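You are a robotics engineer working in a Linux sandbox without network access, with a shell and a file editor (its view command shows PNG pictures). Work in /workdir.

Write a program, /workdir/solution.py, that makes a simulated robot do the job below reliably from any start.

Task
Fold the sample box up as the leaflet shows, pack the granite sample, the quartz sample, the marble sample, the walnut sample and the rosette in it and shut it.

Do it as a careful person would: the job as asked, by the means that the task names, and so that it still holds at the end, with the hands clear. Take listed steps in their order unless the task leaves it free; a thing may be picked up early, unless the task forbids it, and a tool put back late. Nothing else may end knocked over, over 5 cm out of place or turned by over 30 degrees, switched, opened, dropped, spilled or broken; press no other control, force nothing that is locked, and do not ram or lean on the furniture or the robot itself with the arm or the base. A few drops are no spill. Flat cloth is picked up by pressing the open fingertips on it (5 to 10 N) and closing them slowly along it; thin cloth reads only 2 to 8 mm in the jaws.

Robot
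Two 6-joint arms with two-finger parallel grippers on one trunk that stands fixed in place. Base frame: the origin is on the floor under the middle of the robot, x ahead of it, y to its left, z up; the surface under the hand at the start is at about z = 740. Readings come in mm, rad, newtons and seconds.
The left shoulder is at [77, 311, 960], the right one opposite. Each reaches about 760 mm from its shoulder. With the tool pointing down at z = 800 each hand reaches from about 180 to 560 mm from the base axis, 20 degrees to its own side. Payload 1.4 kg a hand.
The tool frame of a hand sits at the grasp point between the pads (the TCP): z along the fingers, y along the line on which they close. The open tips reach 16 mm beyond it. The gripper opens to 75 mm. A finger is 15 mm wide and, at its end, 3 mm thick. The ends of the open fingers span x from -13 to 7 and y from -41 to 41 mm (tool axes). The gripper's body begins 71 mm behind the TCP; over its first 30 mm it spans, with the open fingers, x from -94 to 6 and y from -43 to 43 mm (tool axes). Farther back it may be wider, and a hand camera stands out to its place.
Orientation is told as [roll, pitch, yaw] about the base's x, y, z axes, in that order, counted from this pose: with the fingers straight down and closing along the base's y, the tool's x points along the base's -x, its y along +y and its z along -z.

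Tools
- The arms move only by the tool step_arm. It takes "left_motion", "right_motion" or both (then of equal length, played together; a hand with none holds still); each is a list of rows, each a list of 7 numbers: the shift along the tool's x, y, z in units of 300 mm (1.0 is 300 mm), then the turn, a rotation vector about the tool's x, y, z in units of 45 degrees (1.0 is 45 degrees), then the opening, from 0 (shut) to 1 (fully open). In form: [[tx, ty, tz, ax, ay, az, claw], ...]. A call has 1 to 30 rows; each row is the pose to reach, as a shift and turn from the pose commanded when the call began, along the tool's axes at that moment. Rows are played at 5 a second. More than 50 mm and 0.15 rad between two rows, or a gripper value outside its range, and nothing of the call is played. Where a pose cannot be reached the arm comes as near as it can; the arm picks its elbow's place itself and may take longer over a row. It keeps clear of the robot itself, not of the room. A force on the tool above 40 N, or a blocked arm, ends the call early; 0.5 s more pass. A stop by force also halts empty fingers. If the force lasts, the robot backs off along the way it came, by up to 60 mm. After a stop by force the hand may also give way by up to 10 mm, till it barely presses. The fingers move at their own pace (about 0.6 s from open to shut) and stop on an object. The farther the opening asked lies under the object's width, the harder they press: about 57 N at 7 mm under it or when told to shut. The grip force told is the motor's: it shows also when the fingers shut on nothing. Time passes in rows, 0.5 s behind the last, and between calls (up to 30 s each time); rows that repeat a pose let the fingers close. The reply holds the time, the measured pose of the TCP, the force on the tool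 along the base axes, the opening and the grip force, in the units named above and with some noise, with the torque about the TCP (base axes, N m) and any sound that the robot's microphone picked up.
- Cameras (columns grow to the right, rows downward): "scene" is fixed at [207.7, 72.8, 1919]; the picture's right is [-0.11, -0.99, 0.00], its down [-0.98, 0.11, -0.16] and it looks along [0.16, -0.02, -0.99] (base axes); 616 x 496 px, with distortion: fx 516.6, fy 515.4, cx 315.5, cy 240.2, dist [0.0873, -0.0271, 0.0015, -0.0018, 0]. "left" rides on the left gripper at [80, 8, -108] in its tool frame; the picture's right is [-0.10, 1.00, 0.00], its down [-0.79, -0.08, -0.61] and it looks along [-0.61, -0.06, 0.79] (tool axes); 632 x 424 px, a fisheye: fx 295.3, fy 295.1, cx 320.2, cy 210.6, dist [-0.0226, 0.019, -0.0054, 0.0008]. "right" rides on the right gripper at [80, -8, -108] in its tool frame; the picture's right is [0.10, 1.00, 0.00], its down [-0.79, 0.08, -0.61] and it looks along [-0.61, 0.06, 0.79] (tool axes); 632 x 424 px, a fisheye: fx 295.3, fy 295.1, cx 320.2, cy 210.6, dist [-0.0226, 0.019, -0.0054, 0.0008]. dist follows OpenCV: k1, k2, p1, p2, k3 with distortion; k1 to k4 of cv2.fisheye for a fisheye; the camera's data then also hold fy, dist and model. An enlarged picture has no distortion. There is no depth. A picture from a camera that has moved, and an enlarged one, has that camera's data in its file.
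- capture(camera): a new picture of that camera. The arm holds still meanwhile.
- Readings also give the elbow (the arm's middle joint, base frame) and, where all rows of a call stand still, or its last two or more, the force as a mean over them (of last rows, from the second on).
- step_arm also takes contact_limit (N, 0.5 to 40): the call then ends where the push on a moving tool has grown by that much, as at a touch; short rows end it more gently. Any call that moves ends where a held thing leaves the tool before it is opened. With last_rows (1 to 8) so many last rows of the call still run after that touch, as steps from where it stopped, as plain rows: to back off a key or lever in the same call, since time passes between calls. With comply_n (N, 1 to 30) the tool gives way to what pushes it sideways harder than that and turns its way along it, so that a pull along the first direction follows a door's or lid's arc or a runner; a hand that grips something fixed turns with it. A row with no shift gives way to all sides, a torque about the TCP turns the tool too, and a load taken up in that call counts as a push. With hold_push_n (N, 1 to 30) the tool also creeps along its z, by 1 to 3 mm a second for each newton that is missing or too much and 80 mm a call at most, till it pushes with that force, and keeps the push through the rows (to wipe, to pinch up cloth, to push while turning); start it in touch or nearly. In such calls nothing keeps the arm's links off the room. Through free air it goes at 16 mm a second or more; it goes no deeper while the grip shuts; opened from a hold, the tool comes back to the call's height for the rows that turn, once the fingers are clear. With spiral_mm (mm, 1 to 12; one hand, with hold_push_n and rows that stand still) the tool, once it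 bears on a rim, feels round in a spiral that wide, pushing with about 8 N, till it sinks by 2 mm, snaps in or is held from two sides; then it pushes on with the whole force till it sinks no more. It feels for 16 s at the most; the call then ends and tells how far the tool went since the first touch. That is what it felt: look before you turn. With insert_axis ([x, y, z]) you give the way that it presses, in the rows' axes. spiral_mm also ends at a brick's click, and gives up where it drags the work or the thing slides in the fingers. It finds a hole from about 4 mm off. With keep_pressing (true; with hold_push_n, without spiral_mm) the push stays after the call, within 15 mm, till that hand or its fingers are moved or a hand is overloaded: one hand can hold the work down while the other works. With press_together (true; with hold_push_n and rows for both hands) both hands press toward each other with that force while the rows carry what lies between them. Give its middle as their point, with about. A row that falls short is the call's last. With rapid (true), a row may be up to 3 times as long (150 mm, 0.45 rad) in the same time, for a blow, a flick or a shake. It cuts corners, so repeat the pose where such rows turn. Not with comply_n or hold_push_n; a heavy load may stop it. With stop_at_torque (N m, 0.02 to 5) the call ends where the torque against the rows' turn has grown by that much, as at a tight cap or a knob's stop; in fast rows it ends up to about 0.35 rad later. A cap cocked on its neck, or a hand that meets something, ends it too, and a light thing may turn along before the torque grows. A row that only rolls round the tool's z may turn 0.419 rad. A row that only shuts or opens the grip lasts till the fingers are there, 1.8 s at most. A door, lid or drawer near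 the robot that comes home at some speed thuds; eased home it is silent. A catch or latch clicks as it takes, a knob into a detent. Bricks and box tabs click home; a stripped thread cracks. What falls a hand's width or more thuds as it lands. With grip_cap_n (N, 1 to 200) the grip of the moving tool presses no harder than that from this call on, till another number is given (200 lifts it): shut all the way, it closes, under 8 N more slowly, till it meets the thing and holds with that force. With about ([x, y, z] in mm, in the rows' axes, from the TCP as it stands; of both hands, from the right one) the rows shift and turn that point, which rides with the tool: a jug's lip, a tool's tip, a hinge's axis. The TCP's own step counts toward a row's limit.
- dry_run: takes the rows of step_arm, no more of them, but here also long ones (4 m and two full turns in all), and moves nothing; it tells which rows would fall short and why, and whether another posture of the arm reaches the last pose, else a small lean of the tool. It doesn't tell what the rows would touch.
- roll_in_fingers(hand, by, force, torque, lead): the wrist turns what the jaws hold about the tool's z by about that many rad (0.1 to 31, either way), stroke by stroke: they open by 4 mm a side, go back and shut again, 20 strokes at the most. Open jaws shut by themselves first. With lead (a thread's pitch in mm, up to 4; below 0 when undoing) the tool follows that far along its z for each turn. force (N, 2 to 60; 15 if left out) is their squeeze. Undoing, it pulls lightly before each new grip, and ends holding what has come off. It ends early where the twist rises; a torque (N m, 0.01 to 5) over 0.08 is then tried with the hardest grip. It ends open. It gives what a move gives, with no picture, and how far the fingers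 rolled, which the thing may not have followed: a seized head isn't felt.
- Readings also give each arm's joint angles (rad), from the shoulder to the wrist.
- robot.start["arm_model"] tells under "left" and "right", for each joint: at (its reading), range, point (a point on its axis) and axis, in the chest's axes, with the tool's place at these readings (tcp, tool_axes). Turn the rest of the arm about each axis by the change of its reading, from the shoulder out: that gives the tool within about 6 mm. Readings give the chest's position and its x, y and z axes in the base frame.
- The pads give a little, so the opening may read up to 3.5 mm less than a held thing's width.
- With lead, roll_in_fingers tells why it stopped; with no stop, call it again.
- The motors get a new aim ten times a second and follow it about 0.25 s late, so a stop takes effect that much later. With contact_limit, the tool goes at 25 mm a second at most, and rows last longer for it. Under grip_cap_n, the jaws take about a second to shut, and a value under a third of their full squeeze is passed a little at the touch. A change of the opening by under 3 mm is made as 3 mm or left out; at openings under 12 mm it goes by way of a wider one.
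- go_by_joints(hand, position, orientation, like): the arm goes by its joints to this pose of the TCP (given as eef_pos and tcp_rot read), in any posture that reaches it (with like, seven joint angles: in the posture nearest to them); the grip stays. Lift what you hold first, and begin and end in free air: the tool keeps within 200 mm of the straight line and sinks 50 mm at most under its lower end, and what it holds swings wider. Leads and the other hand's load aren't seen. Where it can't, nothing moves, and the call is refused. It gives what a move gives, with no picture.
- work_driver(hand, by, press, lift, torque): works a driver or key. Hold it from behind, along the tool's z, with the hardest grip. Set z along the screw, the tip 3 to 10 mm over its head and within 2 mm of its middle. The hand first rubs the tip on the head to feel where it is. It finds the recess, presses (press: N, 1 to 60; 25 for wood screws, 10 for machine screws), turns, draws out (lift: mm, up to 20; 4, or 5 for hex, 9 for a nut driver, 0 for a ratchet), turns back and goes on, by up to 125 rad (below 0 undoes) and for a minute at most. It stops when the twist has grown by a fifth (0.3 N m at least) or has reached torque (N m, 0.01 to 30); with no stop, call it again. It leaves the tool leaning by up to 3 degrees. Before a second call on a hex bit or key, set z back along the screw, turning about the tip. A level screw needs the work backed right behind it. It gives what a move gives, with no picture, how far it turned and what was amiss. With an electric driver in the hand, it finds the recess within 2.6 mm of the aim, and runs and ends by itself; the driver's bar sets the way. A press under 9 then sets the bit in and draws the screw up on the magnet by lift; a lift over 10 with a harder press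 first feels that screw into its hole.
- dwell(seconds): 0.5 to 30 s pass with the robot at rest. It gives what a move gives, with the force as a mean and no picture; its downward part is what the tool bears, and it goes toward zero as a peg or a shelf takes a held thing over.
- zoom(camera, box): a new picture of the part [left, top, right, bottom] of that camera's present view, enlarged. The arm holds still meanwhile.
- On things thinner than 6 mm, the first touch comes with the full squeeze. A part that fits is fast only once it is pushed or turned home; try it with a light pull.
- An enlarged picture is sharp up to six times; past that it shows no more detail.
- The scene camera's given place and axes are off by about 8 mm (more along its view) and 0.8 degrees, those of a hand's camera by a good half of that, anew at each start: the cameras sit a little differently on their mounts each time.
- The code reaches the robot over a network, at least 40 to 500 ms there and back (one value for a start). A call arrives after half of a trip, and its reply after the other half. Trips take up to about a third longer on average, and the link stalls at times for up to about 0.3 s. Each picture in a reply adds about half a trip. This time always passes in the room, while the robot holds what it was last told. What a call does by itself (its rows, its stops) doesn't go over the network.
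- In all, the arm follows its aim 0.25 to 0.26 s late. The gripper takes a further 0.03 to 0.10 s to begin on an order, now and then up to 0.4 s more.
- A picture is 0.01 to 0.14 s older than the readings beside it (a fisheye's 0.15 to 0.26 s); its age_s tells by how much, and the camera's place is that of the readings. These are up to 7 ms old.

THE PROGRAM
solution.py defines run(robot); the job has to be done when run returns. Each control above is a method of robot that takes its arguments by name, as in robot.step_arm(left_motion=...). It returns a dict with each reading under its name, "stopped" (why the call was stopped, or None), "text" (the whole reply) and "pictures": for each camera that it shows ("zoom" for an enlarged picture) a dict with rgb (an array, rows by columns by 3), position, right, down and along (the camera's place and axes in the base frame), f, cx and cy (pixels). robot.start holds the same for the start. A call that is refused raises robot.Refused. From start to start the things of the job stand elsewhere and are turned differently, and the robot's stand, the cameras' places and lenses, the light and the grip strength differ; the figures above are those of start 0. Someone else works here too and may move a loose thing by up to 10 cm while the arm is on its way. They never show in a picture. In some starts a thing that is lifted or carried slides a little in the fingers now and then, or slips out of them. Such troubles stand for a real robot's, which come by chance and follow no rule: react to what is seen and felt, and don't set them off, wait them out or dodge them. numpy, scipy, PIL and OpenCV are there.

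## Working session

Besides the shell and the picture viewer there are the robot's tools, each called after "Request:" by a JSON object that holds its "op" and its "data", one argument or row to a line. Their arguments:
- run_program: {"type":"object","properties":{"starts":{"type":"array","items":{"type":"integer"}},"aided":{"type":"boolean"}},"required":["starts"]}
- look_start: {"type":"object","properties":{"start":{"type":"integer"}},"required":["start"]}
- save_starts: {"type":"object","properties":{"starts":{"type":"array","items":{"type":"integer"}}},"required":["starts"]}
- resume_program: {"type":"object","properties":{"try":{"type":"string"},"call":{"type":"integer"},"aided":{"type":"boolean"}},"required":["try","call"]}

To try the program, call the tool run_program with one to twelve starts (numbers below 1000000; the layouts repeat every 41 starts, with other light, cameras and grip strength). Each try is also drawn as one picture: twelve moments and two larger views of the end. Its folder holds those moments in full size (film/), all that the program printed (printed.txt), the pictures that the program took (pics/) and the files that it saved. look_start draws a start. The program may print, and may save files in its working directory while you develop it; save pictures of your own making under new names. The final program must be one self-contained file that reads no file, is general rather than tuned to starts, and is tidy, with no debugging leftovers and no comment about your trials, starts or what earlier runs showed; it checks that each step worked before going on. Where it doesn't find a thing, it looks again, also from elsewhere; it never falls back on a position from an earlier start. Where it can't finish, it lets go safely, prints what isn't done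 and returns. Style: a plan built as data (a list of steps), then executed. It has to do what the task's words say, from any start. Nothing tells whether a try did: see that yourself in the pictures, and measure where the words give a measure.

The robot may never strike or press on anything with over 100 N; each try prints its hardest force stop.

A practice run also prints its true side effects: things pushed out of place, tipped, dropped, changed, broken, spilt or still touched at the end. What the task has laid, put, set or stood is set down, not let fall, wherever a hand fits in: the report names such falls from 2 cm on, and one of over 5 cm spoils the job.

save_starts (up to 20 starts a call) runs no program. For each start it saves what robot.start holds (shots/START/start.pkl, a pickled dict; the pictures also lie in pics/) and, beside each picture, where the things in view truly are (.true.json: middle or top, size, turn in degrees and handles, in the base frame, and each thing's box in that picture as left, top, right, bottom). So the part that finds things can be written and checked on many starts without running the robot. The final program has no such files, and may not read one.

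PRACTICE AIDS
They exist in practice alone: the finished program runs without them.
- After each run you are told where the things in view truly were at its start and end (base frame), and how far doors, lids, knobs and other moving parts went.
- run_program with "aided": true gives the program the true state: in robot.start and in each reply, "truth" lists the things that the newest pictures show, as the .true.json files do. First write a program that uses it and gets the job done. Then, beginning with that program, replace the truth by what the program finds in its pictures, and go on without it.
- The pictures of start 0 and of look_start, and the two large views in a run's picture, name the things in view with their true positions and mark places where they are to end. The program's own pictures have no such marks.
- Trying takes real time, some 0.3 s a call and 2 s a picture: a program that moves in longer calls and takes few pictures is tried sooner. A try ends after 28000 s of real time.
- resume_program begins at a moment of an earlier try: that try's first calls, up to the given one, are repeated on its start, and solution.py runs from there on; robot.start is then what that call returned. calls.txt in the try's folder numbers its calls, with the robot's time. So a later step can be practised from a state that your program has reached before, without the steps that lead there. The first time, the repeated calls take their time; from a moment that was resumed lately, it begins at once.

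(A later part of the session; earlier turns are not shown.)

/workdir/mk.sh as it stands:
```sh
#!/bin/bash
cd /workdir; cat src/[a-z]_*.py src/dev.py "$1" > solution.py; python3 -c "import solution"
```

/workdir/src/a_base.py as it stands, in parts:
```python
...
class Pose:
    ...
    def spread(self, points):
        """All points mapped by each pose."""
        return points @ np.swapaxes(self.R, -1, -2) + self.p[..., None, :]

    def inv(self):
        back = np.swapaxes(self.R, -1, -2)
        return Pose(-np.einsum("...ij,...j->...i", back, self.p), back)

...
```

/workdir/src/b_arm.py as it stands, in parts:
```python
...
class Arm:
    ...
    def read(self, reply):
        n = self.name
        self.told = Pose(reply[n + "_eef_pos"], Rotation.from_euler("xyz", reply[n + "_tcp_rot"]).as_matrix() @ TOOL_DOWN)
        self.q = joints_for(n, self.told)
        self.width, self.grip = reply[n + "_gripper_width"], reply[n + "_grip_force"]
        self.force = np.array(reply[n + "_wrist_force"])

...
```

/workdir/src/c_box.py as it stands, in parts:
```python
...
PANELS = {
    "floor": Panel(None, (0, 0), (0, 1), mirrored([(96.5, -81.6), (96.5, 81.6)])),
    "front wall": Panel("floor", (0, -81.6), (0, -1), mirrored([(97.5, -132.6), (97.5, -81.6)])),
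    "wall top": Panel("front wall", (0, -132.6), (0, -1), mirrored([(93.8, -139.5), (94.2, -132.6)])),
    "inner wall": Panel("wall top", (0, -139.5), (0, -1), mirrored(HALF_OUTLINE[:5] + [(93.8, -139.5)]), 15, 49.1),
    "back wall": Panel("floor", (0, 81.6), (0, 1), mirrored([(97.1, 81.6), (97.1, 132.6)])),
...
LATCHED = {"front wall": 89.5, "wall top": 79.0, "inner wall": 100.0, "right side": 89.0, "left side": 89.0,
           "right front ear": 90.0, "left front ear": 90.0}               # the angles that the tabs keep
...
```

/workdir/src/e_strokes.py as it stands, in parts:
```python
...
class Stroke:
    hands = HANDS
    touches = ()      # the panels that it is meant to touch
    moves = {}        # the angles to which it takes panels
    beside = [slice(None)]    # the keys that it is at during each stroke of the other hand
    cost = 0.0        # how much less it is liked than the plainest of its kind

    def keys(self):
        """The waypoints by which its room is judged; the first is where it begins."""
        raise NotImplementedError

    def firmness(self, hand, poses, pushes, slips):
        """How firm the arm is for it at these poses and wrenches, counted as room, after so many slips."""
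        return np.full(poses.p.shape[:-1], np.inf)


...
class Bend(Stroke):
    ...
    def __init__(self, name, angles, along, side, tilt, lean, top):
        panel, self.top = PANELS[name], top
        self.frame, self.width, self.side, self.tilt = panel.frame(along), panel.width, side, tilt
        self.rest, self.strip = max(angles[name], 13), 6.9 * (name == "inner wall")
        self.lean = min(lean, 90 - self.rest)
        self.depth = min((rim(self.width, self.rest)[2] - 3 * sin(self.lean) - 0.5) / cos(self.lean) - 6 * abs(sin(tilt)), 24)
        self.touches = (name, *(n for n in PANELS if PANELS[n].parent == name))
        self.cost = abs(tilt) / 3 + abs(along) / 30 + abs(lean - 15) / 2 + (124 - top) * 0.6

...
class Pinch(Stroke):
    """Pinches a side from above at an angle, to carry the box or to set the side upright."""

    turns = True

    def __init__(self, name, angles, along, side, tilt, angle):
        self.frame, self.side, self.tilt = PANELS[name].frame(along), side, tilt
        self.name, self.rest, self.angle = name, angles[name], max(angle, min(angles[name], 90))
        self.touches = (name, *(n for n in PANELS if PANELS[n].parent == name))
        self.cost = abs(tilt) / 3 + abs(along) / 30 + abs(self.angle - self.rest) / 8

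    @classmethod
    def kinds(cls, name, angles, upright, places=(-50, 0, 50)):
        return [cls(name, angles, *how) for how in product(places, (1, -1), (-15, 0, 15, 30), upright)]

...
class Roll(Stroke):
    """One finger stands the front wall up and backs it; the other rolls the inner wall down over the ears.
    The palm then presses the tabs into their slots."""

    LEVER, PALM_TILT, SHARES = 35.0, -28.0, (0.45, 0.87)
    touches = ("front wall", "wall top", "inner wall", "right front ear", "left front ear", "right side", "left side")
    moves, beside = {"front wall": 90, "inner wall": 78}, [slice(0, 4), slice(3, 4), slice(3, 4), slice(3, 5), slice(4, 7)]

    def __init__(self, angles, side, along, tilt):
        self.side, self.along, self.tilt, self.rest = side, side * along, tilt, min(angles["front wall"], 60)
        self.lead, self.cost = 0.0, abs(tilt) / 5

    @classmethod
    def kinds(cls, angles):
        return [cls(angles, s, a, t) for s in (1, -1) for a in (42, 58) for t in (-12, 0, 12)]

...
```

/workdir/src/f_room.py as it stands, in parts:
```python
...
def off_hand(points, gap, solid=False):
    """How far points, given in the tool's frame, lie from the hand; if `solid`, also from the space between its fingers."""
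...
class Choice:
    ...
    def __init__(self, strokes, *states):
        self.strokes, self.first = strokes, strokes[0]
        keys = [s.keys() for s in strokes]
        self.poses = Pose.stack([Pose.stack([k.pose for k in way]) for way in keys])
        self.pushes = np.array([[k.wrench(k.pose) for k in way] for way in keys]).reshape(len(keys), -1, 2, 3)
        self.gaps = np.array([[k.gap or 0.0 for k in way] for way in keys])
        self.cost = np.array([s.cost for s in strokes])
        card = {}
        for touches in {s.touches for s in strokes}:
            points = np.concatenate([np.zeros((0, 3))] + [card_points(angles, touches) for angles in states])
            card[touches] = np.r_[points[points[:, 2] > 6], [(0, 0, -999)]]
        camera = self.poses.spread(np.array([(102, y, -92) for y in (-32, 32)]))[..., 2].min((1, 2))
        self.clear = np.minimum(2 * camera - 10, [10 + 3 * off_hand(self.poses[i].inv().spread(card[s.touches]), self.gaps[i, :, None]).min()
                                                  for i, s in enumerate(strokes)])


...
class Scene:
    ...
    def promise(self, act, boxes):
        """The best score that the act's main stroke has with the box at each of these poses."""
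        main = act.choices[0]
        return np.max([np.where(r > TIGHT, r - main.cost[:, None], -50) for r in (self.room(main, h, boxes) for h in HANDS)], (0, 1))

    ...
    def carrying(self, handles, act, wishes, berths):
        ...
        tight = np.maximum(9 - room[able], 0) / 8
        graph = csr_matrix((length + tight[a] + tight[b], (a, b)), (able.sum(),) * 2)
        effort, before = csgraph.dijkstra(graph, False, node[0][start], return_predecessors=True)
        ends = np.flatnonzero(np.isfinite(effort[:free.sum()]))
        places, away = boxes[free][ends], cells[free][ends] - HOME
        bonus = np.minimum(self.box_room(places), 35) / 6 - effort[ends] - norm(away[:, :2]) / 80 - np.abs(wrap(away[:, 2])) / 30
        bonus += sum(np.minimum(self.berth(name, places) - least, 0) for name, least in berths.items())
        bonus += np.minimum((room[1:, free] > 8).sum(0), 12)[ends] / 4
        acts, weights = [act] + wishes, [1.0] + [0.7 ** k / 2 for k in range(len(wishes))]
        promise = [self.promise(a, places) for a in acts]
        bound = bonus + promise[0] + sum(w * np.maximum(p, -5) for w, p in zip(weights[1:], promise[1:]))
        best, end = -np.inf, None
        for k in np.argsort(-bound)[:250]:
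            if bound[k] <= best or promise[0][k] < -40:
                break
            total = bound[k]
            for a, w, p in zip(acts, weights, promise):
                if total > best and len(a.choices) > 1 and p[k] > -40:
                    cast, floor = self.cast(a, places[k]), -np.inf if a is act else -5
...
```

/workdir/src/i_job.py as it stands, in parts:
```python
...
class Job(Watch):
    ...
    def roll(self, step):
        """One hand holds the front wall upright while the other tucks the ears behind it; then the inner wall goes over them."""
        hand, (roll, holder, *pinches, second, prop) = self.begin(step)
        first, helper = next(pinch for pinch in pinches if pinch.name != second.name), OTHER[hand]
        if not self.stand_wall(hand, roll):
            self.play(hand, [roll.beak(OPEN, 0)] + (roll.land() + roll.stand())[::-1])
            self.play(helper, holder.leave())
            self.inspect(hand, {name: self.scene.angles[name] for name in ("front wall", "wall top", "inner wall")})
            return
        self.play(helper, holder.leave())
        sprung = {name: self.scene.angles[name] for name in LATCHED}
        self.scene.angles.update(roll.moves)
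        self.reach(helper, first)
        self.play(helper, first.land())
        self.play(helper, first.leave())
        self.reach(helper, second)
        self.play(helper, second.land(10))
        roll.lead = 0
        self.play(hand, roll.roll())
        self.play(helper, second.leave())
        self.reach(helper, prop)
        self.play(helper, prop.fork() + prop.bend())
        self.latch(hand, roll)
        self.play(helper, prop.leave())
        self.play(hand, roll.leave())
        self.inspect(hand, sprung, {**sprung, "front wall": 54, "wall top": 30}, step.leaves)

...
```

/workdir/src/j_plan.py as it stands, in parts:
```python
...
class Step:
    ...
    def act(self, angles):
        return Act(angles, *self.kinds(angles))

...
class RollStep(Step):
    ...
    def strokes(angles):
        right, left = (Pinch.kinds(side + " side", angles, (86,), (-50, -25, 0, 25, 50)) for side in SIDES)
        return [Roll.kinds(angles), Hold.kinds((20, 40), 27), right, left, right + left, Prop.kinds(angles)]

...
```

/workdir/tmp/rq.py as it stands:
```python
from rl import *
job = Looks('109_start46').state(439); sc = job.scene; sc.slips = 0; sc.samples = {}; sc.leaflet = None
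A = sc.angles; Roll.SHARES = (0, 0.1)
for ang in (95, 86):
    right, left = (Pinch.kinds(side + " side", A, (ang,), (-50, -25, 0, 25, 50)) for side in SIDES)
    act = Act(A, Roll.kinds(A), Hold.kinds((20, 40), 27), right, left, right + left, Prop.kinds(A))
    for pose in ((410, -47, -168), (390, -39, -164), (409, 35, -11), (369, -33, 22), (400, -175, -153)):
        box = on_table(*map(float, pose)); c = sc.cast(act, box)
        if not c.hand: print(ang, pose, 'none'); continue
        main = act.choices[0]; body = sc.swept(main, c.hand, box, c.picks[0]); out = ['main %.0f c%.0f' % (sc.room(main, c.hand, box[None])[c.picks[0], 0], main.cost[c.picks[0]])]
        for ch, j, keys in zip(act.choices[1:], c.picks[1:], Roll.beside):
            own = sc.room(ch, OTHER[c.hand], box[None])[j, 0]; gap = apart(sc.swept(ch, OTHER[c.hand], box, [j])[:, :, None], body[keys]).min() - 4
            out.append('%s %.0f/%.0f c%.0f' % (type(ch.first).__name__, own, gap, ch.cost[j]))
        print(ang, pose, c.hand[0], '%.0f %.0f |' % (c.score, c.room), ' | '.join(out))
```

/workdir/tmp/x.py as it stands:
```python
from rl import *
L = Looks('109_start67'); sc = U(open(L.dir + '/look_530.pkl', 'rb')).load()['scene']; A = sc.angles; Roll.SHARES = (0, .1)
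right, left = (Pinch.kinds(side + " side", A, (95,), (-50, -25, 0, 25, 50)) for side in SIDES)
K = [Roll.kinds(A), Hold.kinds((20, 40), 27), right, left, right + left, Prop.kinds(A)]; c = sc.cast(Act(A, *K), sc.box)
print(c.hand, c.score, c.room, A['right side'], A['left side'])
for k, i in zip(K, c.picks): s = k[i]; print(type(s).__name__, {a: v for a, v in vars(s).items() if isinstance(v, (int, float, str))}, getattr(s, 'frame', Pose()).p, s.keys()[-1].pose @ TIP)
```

```bash
cd /workdir && python3 - <<'E'
def sub(f, a, b):
    s = open(f).read(); assert s.count(a) == 1, (f, a, s.count(a)); open(f, 'w').write(s.replace(a, b))
sub('src/j_plan.py', 'angles, (86,), (-50, -25, 0, 25, 50))', 'angles, (95,), (-50, -25, -10, 10, 25, 50))')
sub('src/e_strokes.py', '''    cost = 0.0        # how much less it is liked than the plainest of its kind
''', '''    cost = 0.0        # how much less it is liked than the plainest of its kind
    slack = 0.0       # how far it is to keep from the other panels
''')
sub('src/f_room.py', '''[10 + 3 * off_hand(self.poses[i].inv().spread(card[s.touches]), self.gaps[i, :, None]).min()
                                                  for i, s in enumerate(strokes)])''', '''10 + 3 * (np.array(gaps) - self.first.slack))''')
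sub('src/f_room.py', '''        self.clear = np.minimum(2 * camera - 10, 10''', '''        gaps = [off_hand(self.poses[i].inv().spread(card[s.touches]), self.gaps[i, :, None]).min() for i, s in enumerate(strokes)]
        self.clear = np.minimum(2 * camera - 10, 10''')
sub('src/e_strokes.py', '''    turns = True

    def __init__(self, name, angles, along''', '''    turns, slack = True, 5.0

    def __init__(self, name, angles, along''')
sub('src/e_strokes.py', '''        self.touches = (name, *(n for n in PANELS if PANELS[n].parent == name))
        self.cost = abs(tilt) / 3 + abs(along) / 30 + abs(self.angle''', '''        self.touches = (name, *(n for n in PANELS if PANELS[n].parent == name and angles[n] < 30))
        self.cost = abs(tilt) / 3 + abs(along) / 30 + abs(self.angle''')
sub('src/e_strokes.py', 'upright, places=(-50, 0, 50)', 'upright, places=(-50, -18, 18, 50)')
sub('src/e_strokes.py', '''    moves, beside = {"front wall": 90, "inner wall": 78}, [slice(0, 4), slice(3, 4), slice(3, 4), slice(3, 5), slice(4, 7)]
''', '''    moves = {"front wall": 93, "inner wall": 64, "right front ear": 105, "left front ear": 105, "right back ear": 85, "left back ear": 85}
    beside = [slice(0, 4), slice(3, 4), slice(3, 4), slice(3, 5), slice(4, 7)]
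''')
sub('src/i_job.py', 'sprung = {name: self.scene.angles[name] for name in LATCHED}', 'sprung = {name: self.scene.angles[name] for name in step.leaves}')
E
./mk.sh exp/e61.py; cd tmp; sed -i 's/(-50, -25, 0, 25, 50)/(-50, -25, -10, 10, 25, 50)/' x.py rq.py; sed -i 's/for ang in (95, 86)/for ang in (95,)/' rq.py; python3 x.py; python3 rq.py; OMP_NUM_THREADS=1 python3 rp.py; cat ../runs/112_start67/log.txt
```

```text
right -36.747378511242175 2.625185002070154 61.43973529741652 62.15951319216962
Roll {'side': -1, 'along': -58, 'tilt': 0, 'rest': np.float64(30.22547574755603), 'lead': 0.0, 'cost': 0.0} [0. 0. 0.] [-58.  -81.5  96.1]
Hold {'press': 27, 'cost': 1.25} [0. 0. 0.] [ 2.1 14.2  5.7]
Pinch {'side': -1, 'tilt': 0, 'name': 'right side', 'rest': np.float64(61.43973529741652), 'angle': 95, 'cost': np.float64(5.028366421156268)} [96.5 25.   0. ] [93.8 25.  32.4]
Pinch {'side': 1, 'tilt': 0, 'name': 'left side', 'rest': np.float64(62.15951319216962), 'angle': 95, 'cost': np.float64(4.938394184312131)} [-96.5  25.    0. ] [-93.8  25.   32.4]
Pinch {'side': -1, 'tilt': 0, 'name': 'right side', 'rest': np.float64(61.43973529741652), 'angle': 95, 'cost': np.float64(5.028366421156268)} [96.5 25.   0. ] [93.8 25.  32.4]
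Prop {'end': -1, 'lean': 35, 'turn': 0, 'camera': -90, 'lever': 50, 'start': np.float64(142.31855955910046), 'cost': 2.5} [0. 0. 0.] [-68.4 110.4  99.4]
95 (410, -47, -168) l -0 9 | main 15 c0 | Hold 25/40 c1 | Pinch 19/37 c6 | Pinch 12/35 c5 | Pinch 12/9 c5 | Prop 20/77 c2
95 (390, -39, -164) l -1 11 | main 19 c2 | Hold 25/27 c1 | Pinch 19/34 c6 | Pinch 13/11 c5 | Pinch 18/17 c4 | Prop 20/87 c2
95 (409, 35, -11) r -1 8 | main 18 c0 | Hold 25/38 c1 | Pinch 8/35 c5 | Pinch 17/37 c6 | Pinch 8/9 c5 | Prop 18/77 c2
95 (369, -33, 22) r -41 3 | main 10 c2 | Hold 25/54 c1 | Pinch 19/44 c6 | Pinch 9/29 c6 | Pinch 19/15 c6 | Prop 3/54 c4
95 (400, -175, -153) l 7 17 | main 17 c2 | Hold 25/33 c1 | Pinch 25/35 c4 | Pinch 17/37 c6 | Pinch 25/24 c4 | Prop 25/43 c0
102_start45 here -99/-99 legs 1 end [ 425. -135. -147.] l side -1 along -42 tilt 12 score 0 room 11 share [0.61, 0.84] 19s
102_start46 -
102_start47 here -99/-99 legs 1 end [ 417. -129. -153.] l side -1 along -58 tilt 0 score -0 room 7 share [0.52, 0.87] 20s
102_start48 here -99/-99 legs 2 end [371. -32.  23.] r side -1 along -58 tilt 12 score -5 room 9 share [1.0, 0.92] 27s
102_start50 here -99/-99 legs 2 end [ 407.  -21. -176.] l side 1 along 58 tilt 0 score -3 room 6 share [1.0, 0.88] 26s
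102_start51 -
102_start52 here -99/-99 legs 1 end [ 422. -161. -144.] l side -1 along -58 tilt 12 score -1 room 9 share [0.59, 0.8] 52s
102_start64 here -99/-99 legs 2 end [ 387. -178. -155.] l side -1 along -42 tilt 12 score -3 room 8 share [0.54, 0.82] 14s
102_start74 -
102_start84 here -99/-99 legs 1 end [ 407. -129. -148.] l side -1 along -58 tilt 12 score 2 room 12 share [0.63, 0.87] 29s
109_start46 here -99/-99 legs 2 end [ 386.  -45. -168.] l side 1 along 42 tilt -12 score -1 room 11 share [1.0, 0.9] 22s
109_start51 here -99/-99 legs 1 end [ 433. -141. -153.] l side -1 along -58 tilt 0 score -3 room 5 share [0.47, 0.83] 30s
109_start53 here -99/-99 legs 1 end [ 419. -174. -151.] l side -1 along -58 tilt 0 score -1 room 6 share [0.49, 0.79] 16s
109_start54 here -99/-99 legs 1 end [ 429. -131. -144.] l side -1 along -58 tilt 12 score 1 room 11 share [0.62, 0.84] 23s
109_start55 here -95/-50 legs 1 end [ 444. -186. -162.] l side -1 along -42 tilt 0 score -4 room 4 share [0.36, 0.78] 21s
109_start56 here -99/-99 legs 1 end [ 430. -175. -156.] l side -1 along -58 tilt 0 score -3 room 4 share [0.41, 0.79] 12s
109_start57 here -99/-99 legs 2 end [ 404.  -45. -162.] l side 1 along 42 tilt -12 score -3 room 8 share [1.0, 0.89] 20s
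109_start58 here -99/-99 legs 1 end [ 396. -146. -150.] l side -1 along -58 tilt 12 score 1 room 11 share [0.61, 0.86] 26s
109_start62 here -99/-99 legs 2 end [ 388.  -42. -164.] l side 1 along 42 tilt -12 score -0 room 11 share [1.0, 0.91] 22s
109_start63 here -99/-99 legs 1 end [ 421. -196. -161.] l side -1 along -42 tilt 0 score -3 room 4 share [0.4, 0.78] 17s
109_start67 here -47/-3 legs 2 end [397.  94. -27.] r side 1 along 42 tilt 12 score -2 room 8 share [0.66, 0.96] 15s
109_start74 here -99/-99 legs 1 end [408.  63. -17.] r side -1 along -42 tilt -12 score 0 room 11 share [0.97, 0.86] 48scat: ../runs/112_start67/log.txt: No such file or directory
```

```bash
cd /workdir && python3 - <<'E'
def sub(f, a, b):
    s = open(f).read(); assert s.count(a) == 1, (f, a, s.count(a)); open(f, 'w').write(s.replace(a, b))
sub('src/e_strokes.py', '''    slack = 0.0       # how far it is to keep from the other panels
''', '''    slack = 0.0       # how far it is to keep from the other panels
    weight = 1.0      # how much carrying a good place for it is worth
''')
sub('src/e_strokes.py', '''    LEVER, PALM_TILT, SHARES = 35.0, -28.0, (0.45, 0.87)
''', '''    LEVER, PALM_TILT, SHARES, weight = 35.0, -28.0, (0.45, 0.87), 2.5
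''')
sub('src/f_room.py', '''acts, weights = [act] + wishes, [1.0] + [0.7''', '''acts, weights = [act] + wishes, [act.choices[0].first.weight] + [0.7''')
sub('src/f_room.py', '''bound = bonus + promise[0] + sum(''', '''bound = bonus + weights[0] * promise[0] + sum(''')
E
./mk.sh exp/e61.py; echo "((25,-1,0,95),(-25,1,0,95),4)" > tmp/pa
```

```text
(no output)
```

Request:
{"op": "resume_program", "data": {
  "try": "109_start67",
  "call": 536,
  "aided": true
}}

```text
start 67: the program ran to its end; ended at 1335 s after 28 calls; force stops 0; side effects: sample box inner is still touched; picture: runs/113_start67/film.png
truly, at the start (base frame, mm): sample box middle [293.0, 23.0, 741.0], turned 171.0 degrees; granite sample middle [268.0, 344.0, 750.0], turned 118.0 degrees; sample box inside top [293.0, 21.0, 743.0], turned 171.0 degrees; quartz sample middle [435.0, 282.0, 750.0], turned 124.0 degrees; marble sample middle [286.0, 257.0, 750.0], turned -134.0 degrees; walnut sample middle [375.0, 373.0, 749.0], turned -84.0 degrees; rosette middle [577.0, 145.0, 750.0], turned 22.0 degrees; sample box back wall middle [276.0, -83.0, 741.0], turned to -0.0 degrees (shut 90.0, open 0.0); sample box right side middle [173.0, 42.0, 741.0], turned to 0.0 degrees (shut 90.0, open 0.0); sample box right back ear middle [156.0, -63.0, 741.0], turned to 0.0 degrees (shut 90.0, open 0.0); sample box left side middle [414.0, 4.0, 741.0], turned to 0.0 degrees (shut 90.0, open 0.0); sample box front wall middle [310.0, 129.0, 741.0], turned to -0.0 degrees (shut 90.0, open 0.0); sample box left back ear middle [397.0, -102.0, 741.0], turned to 0.0 degrees (shut 90.0, open 0.0); sample box wall top middle [315.0, 157.0, 741.0], turned to -0.0 degrees (shut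 90.0, open 0.0); sample box lid middle [260.0, -184.0, 741.0], turned to -0.0 degrees (shut 90.0, open 0.0); sample box right front ear middle [190.0, 148.0, 741.0], turned to -0.0 degrees (shut 90.0, open 0.0)
truly, at the end (base frame, mm): sample box middle [429.0, 63.0, 741.0], turned -11.0 degrees; granite sample middle [268.0, 344.0, 750.0], turned 118.0 degrees; sample box inside top [429.0, 64.0, 743.0], turned -11.0 degrees; marble sample middle [287.0, 258.0, 750.0], turned -130.0 degrees; walnut sample middle [375.0, 373.0, 749.0], turned -84.0 degrees; rosette middle [652.0, 138.0, 750.0], turned 20.0 degrees; sample box left front ear middle [341.0, 1.0, 773.0], turned to 90.3 degrees (shut 90.0, open 0.0); sample box wall top middle [413.0, -17.0, 796.0], turned to 4.6 degrees (shut 90.0, open 0.0); sample box inner wall middle [418.0, 8.0, 802.0], turned to 78.9 degrees (shut 90.0, open 0.0); sample box front wall middle [413.0, -17.0, 767.0], turned to 90.2 degrees (shut 90.0, open 0.0); sample box left side middle [329.0, 83.0, 767.0], turned to 77.5 degrees (shut 90.0, open 0.0); sample box left back ear middle [372.0, 162.0, 772.0], turned to 73.8 degrees (shut 90.0, open 0.0); sample box right front ear middle [487.0, -24.0, 773.0], turned to 98.8 degrees (shut 90.0, open 0.0); sample box left lid wing middle [375.0, 255.0, 833.0], turned to 93.0 degrees (shut 90.0, open 0.0); sample box back wall middle [449.0, 163.0, 756.0], turned to 35.5 degrees (shut 90.0, open 0.0); sample box right side middle [529.0, 42.0, 766.0], turned to 75.8 degrees (shut 90.0, open 0.0)
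truly, parts that move: sample box back wall turns from 90 (shut) to 0 (open) degrees: -0 at the start, -0 to 38.6 on the way, 35.5 at the end; sample box right side turns from 90 (shut) to 0 (open) degrees: 0 at the start, 0 to 83.5 on the way, 75.8 at the end; sample box right back ear turns from 90 (shut) to 0 (open) degrees: 0 at the start, 0 to 77 on the way, 72.8 at the end; sample box left side turns from 90 (shut) to 0 (open) degrees: 0 at the start, 0 to 92 on the way, 77.5 at the end; sample box front wall turns from 90 (shut) to 0 (open) degrees: -0 at the start, -0 to 98.7 on the way, 90.2 at the end; sample box left back ear turns from 90 (shut) to 0 (open) degrees: 0 at the start, 0 to 89.9 on the way, 73.8 at the end; sample box wall top turns from 90 (shut) to 0 (open) degrees: -0 at the start, -0 to 5 on the way, 4.6 at the end; sample box lid turns from 90 (shut) to 0 (open) degrees: -0 at the start, -0 to -0 on the way, -0 at the end
True
beak [-54. -77.  53.] w 24.1 [ 1. -2.] LFE=113 WT=2 FW=96 IW=60 BW=39 RBE=64 LBE=73 RS=65 LS=65 RFE=113
reach [124.  33.  85.] w 43.6 [ 1. -2.] LFE=113 WT=2 FW=96 IW=61 RS=65 RBE=64 LS=65 RFE=113 BW=39
A0 [128.  31.  46.] w 43.6 [ 1. -2.] LFE=113 WT=2 RS=65 FW=96 IW=61 RBE=64 LS=65 RFE=113 BW=39
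A1 [100.  35.  27.] w 6.9 [-0. -0.] RS=83 LFE=110 WT=5 RBE=76 FW=92 IW=64 RFE=110 LS=66 BW=36
A2 [100.  35.  27.] w 6.6 [-0. -0.] RS=83 LFE=110 WT=5 RBE=77 FW=92 IW=67 LS=66 RFE=103 BW=36
A3 [100.  35.  27.] w 6.6 [-0. -0.] RS=84 LFE=110 WT=5 RBE=77 FW=92 IW=67 LS=66 RFE=101 BW=36
reach [-118.   31.   83.] w 43.9 [-0. -0.] LFE=110 WT=5 FW=91 IW=68 LS=66 LBE=73 RFE=97 BW=36 RS=83
B [-94.  33.  25.] w 2.6 [ 3. -1.] LS=92 LFE=90 WT=5 LBE=90 FW=89 IW=82 BW=35 RFE=89 RBE=73
roll [-56. -65.  52.] w 48.8 [4. 1.] LS=92 LFE=90 WT=5 LBE=90 IW=73 FW=91 BW=36 RFE=98 RS=74
left [-102.   32.   89.] w 44.6 [4. 1.] LFE=90 WT=5 IW=79 FW=90 LS=78 LBE=74 RFE=99 BW=36 RS=76
```

```bash
cd /workdir/tmp; OMP_NUM_THREADS=1 python3 rp.py | cut -c4- | grep -v " -$"
```

```text
_start45 here -99/-99 legs 1 end [ 425. -135. -147.] l side -1 along -42 tilt 12 score 0 room 11 share [0.61, 0.84] 18s
_start47 here -99/-99 legs 1 end [ 387. -129. -153.] l side -1 along -58 tilt 12 score 1 room 11 share [0.61, 0.9] 22s
_start48 here -99/-99 legs 1 end [ 431. -137. -142.] l side -1 along -58 tilt 12 score 1 room 11 share [0.63, 0.82] 34s
_start50 here -99/-99 legs 1 end [ 407.  -91. -161.] l side 1 along 42 tilt -12 score 5 room 15 share [0.92, 0.84] 31s
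_start52 here -99/-99 legs 1 end [ 422. -161. -144.] l side -1 along -58 tilt 12 score -1 room 9 share [0.59, 0.8] 49s
_start64 here -99/-99 legs 2 end [ 387. -178. -155.] l side -1 along -42 tilt 12 score -3 room 8 share [0.54, 0.82] 16s
_start84 here -99/-99 legs 1 end [ 407. -129. -148.] l side -1 along -58 tilt 12 score 2 room 12 share [0.63, 0.87] 29s
_start46 here -99/-99 legs 2 end [ 386.  -45. -168.] l side 1 along 42 tilt -12 score -1 room 11 share [1.0, 0.9] 29s
_start51 here -99/-99 legs 1 end [ 403. -106. -153.] l side -1 along -42 tilt 12 score 1 room 11 share [0.62, 0.93] 29s
_start53 here -99/-99 legs 2 end [ 389. -139. -151.] l side -1 along -58 tilt 12 score 2 room 12 share [0.63, 0.88] 18s
_start54 here -99/-99 legs 1 end [ 429. -131. -144.] l side -1 along -58 tilt 12 score 1 room 11 share [0.62, 0.84] 25s
_start55 here -95/-50 legs 1 end [ 414. -186. -162.] l side -1 along -58 tilt 0 score -3 room 4 share [0.38, 0.8] 21s
_start56 here -99/-99 legs 1 end [ 430. -175. -156.] l side -1 along -58 tilt 0 score -3 room 4 share [0.41, 0.79] 11s
_start57 here -99/-99 legs 2 end [ 404.  -80. -162.] l side 1 along 42 tilt -12 score 7 room 17 share [0.95, 0.85] 21s
_start58 here -99/-99 legs 1 end [ 396. -146. -150.] l side -1 along -58 tilt 12 score 1 room 11 share [0.61, 0.86] 27s
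_start62 here -99/-99 legs 2 end [ 388.  -42. -164.] l side 1 along 42 tilt -12 score -0 room 11 share [1.0, 0.91] 33s
_start63 here -99/-99 legs 1 end [ 421. -196. -161.] l side -1 along -42 tilt 0 score -3 room 4 share [0.4, 0.78] 18s
_start67 here -47/-3 legs 3 end [397.  59. -12.] r side -1 along -42 tilt -12 score -0 room 11 share [1.0, 0.86] 20s
_start74 here -99/-99 legs 1 end [408.  63. -17.] r side -1 along -42 tilt -12 score 0 room 11 share [0.97, 0.86] 51s
```

```bash
cd /workdir; ls; wc -l src/*; cat mk.sh; cat exp/e57.py
```

```text
blank.py
cal.py
dt.sh
exp
fit.py
kin.py
lg.sh
mk.sh
montage.py
mv.sh
old
pics
pr.sh
runs
shots
show.py
sm.sh
solution.py
src
start0
state
tmp
vis.py
   198 src/a_base.py
   173 src/b_arm.py
   111 src/c_box.py
   119 src/d_view.py
   116 src/dev.py
   675 src/e_strokes.py
   297 src/f_room.py
   468 src/g_eyes.py
   247 src/h_watch.py
   430 src/i_job.py
   130 src/j_plan.py
  2964 total
#!/bin/bash
cd /workdir; cat src/[a-z]_*.py src/dev.py "$1" > solution.py; python3 -c "import solution"
def run(robot):
    dev_run(DevJob(Counter(robot)))
101: added hypotheses in inspect, LATCHED freeze, closed-loop lid, place_for/berth, BendStep. Tools: ./lg.sh RUN_startS STEP [n], ./mv.sh RUN_startS a b, tmp/rl.py (Looks), tmp/hyp.py. Plan has 30 steps (23 roll, 24-28 pack, 29 shut).
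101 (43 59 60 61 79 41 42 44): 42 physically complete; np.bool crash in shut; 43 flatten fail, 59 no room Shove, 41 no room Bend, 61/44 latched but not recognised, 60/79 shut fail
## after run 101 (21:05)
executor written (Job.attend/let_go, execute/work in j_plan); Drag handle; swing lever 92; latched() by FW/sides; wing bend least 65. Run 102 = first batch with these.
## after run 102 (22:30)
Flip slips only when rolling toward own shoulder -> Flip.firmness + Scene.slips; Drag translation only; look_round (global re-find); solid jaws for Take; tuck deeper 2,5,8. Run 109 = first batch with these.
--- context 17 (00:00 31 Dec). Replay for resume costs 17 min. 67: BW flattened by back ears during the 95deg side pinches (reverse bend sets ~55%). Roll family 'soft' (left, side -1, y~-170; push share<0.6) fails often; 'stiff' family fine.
```

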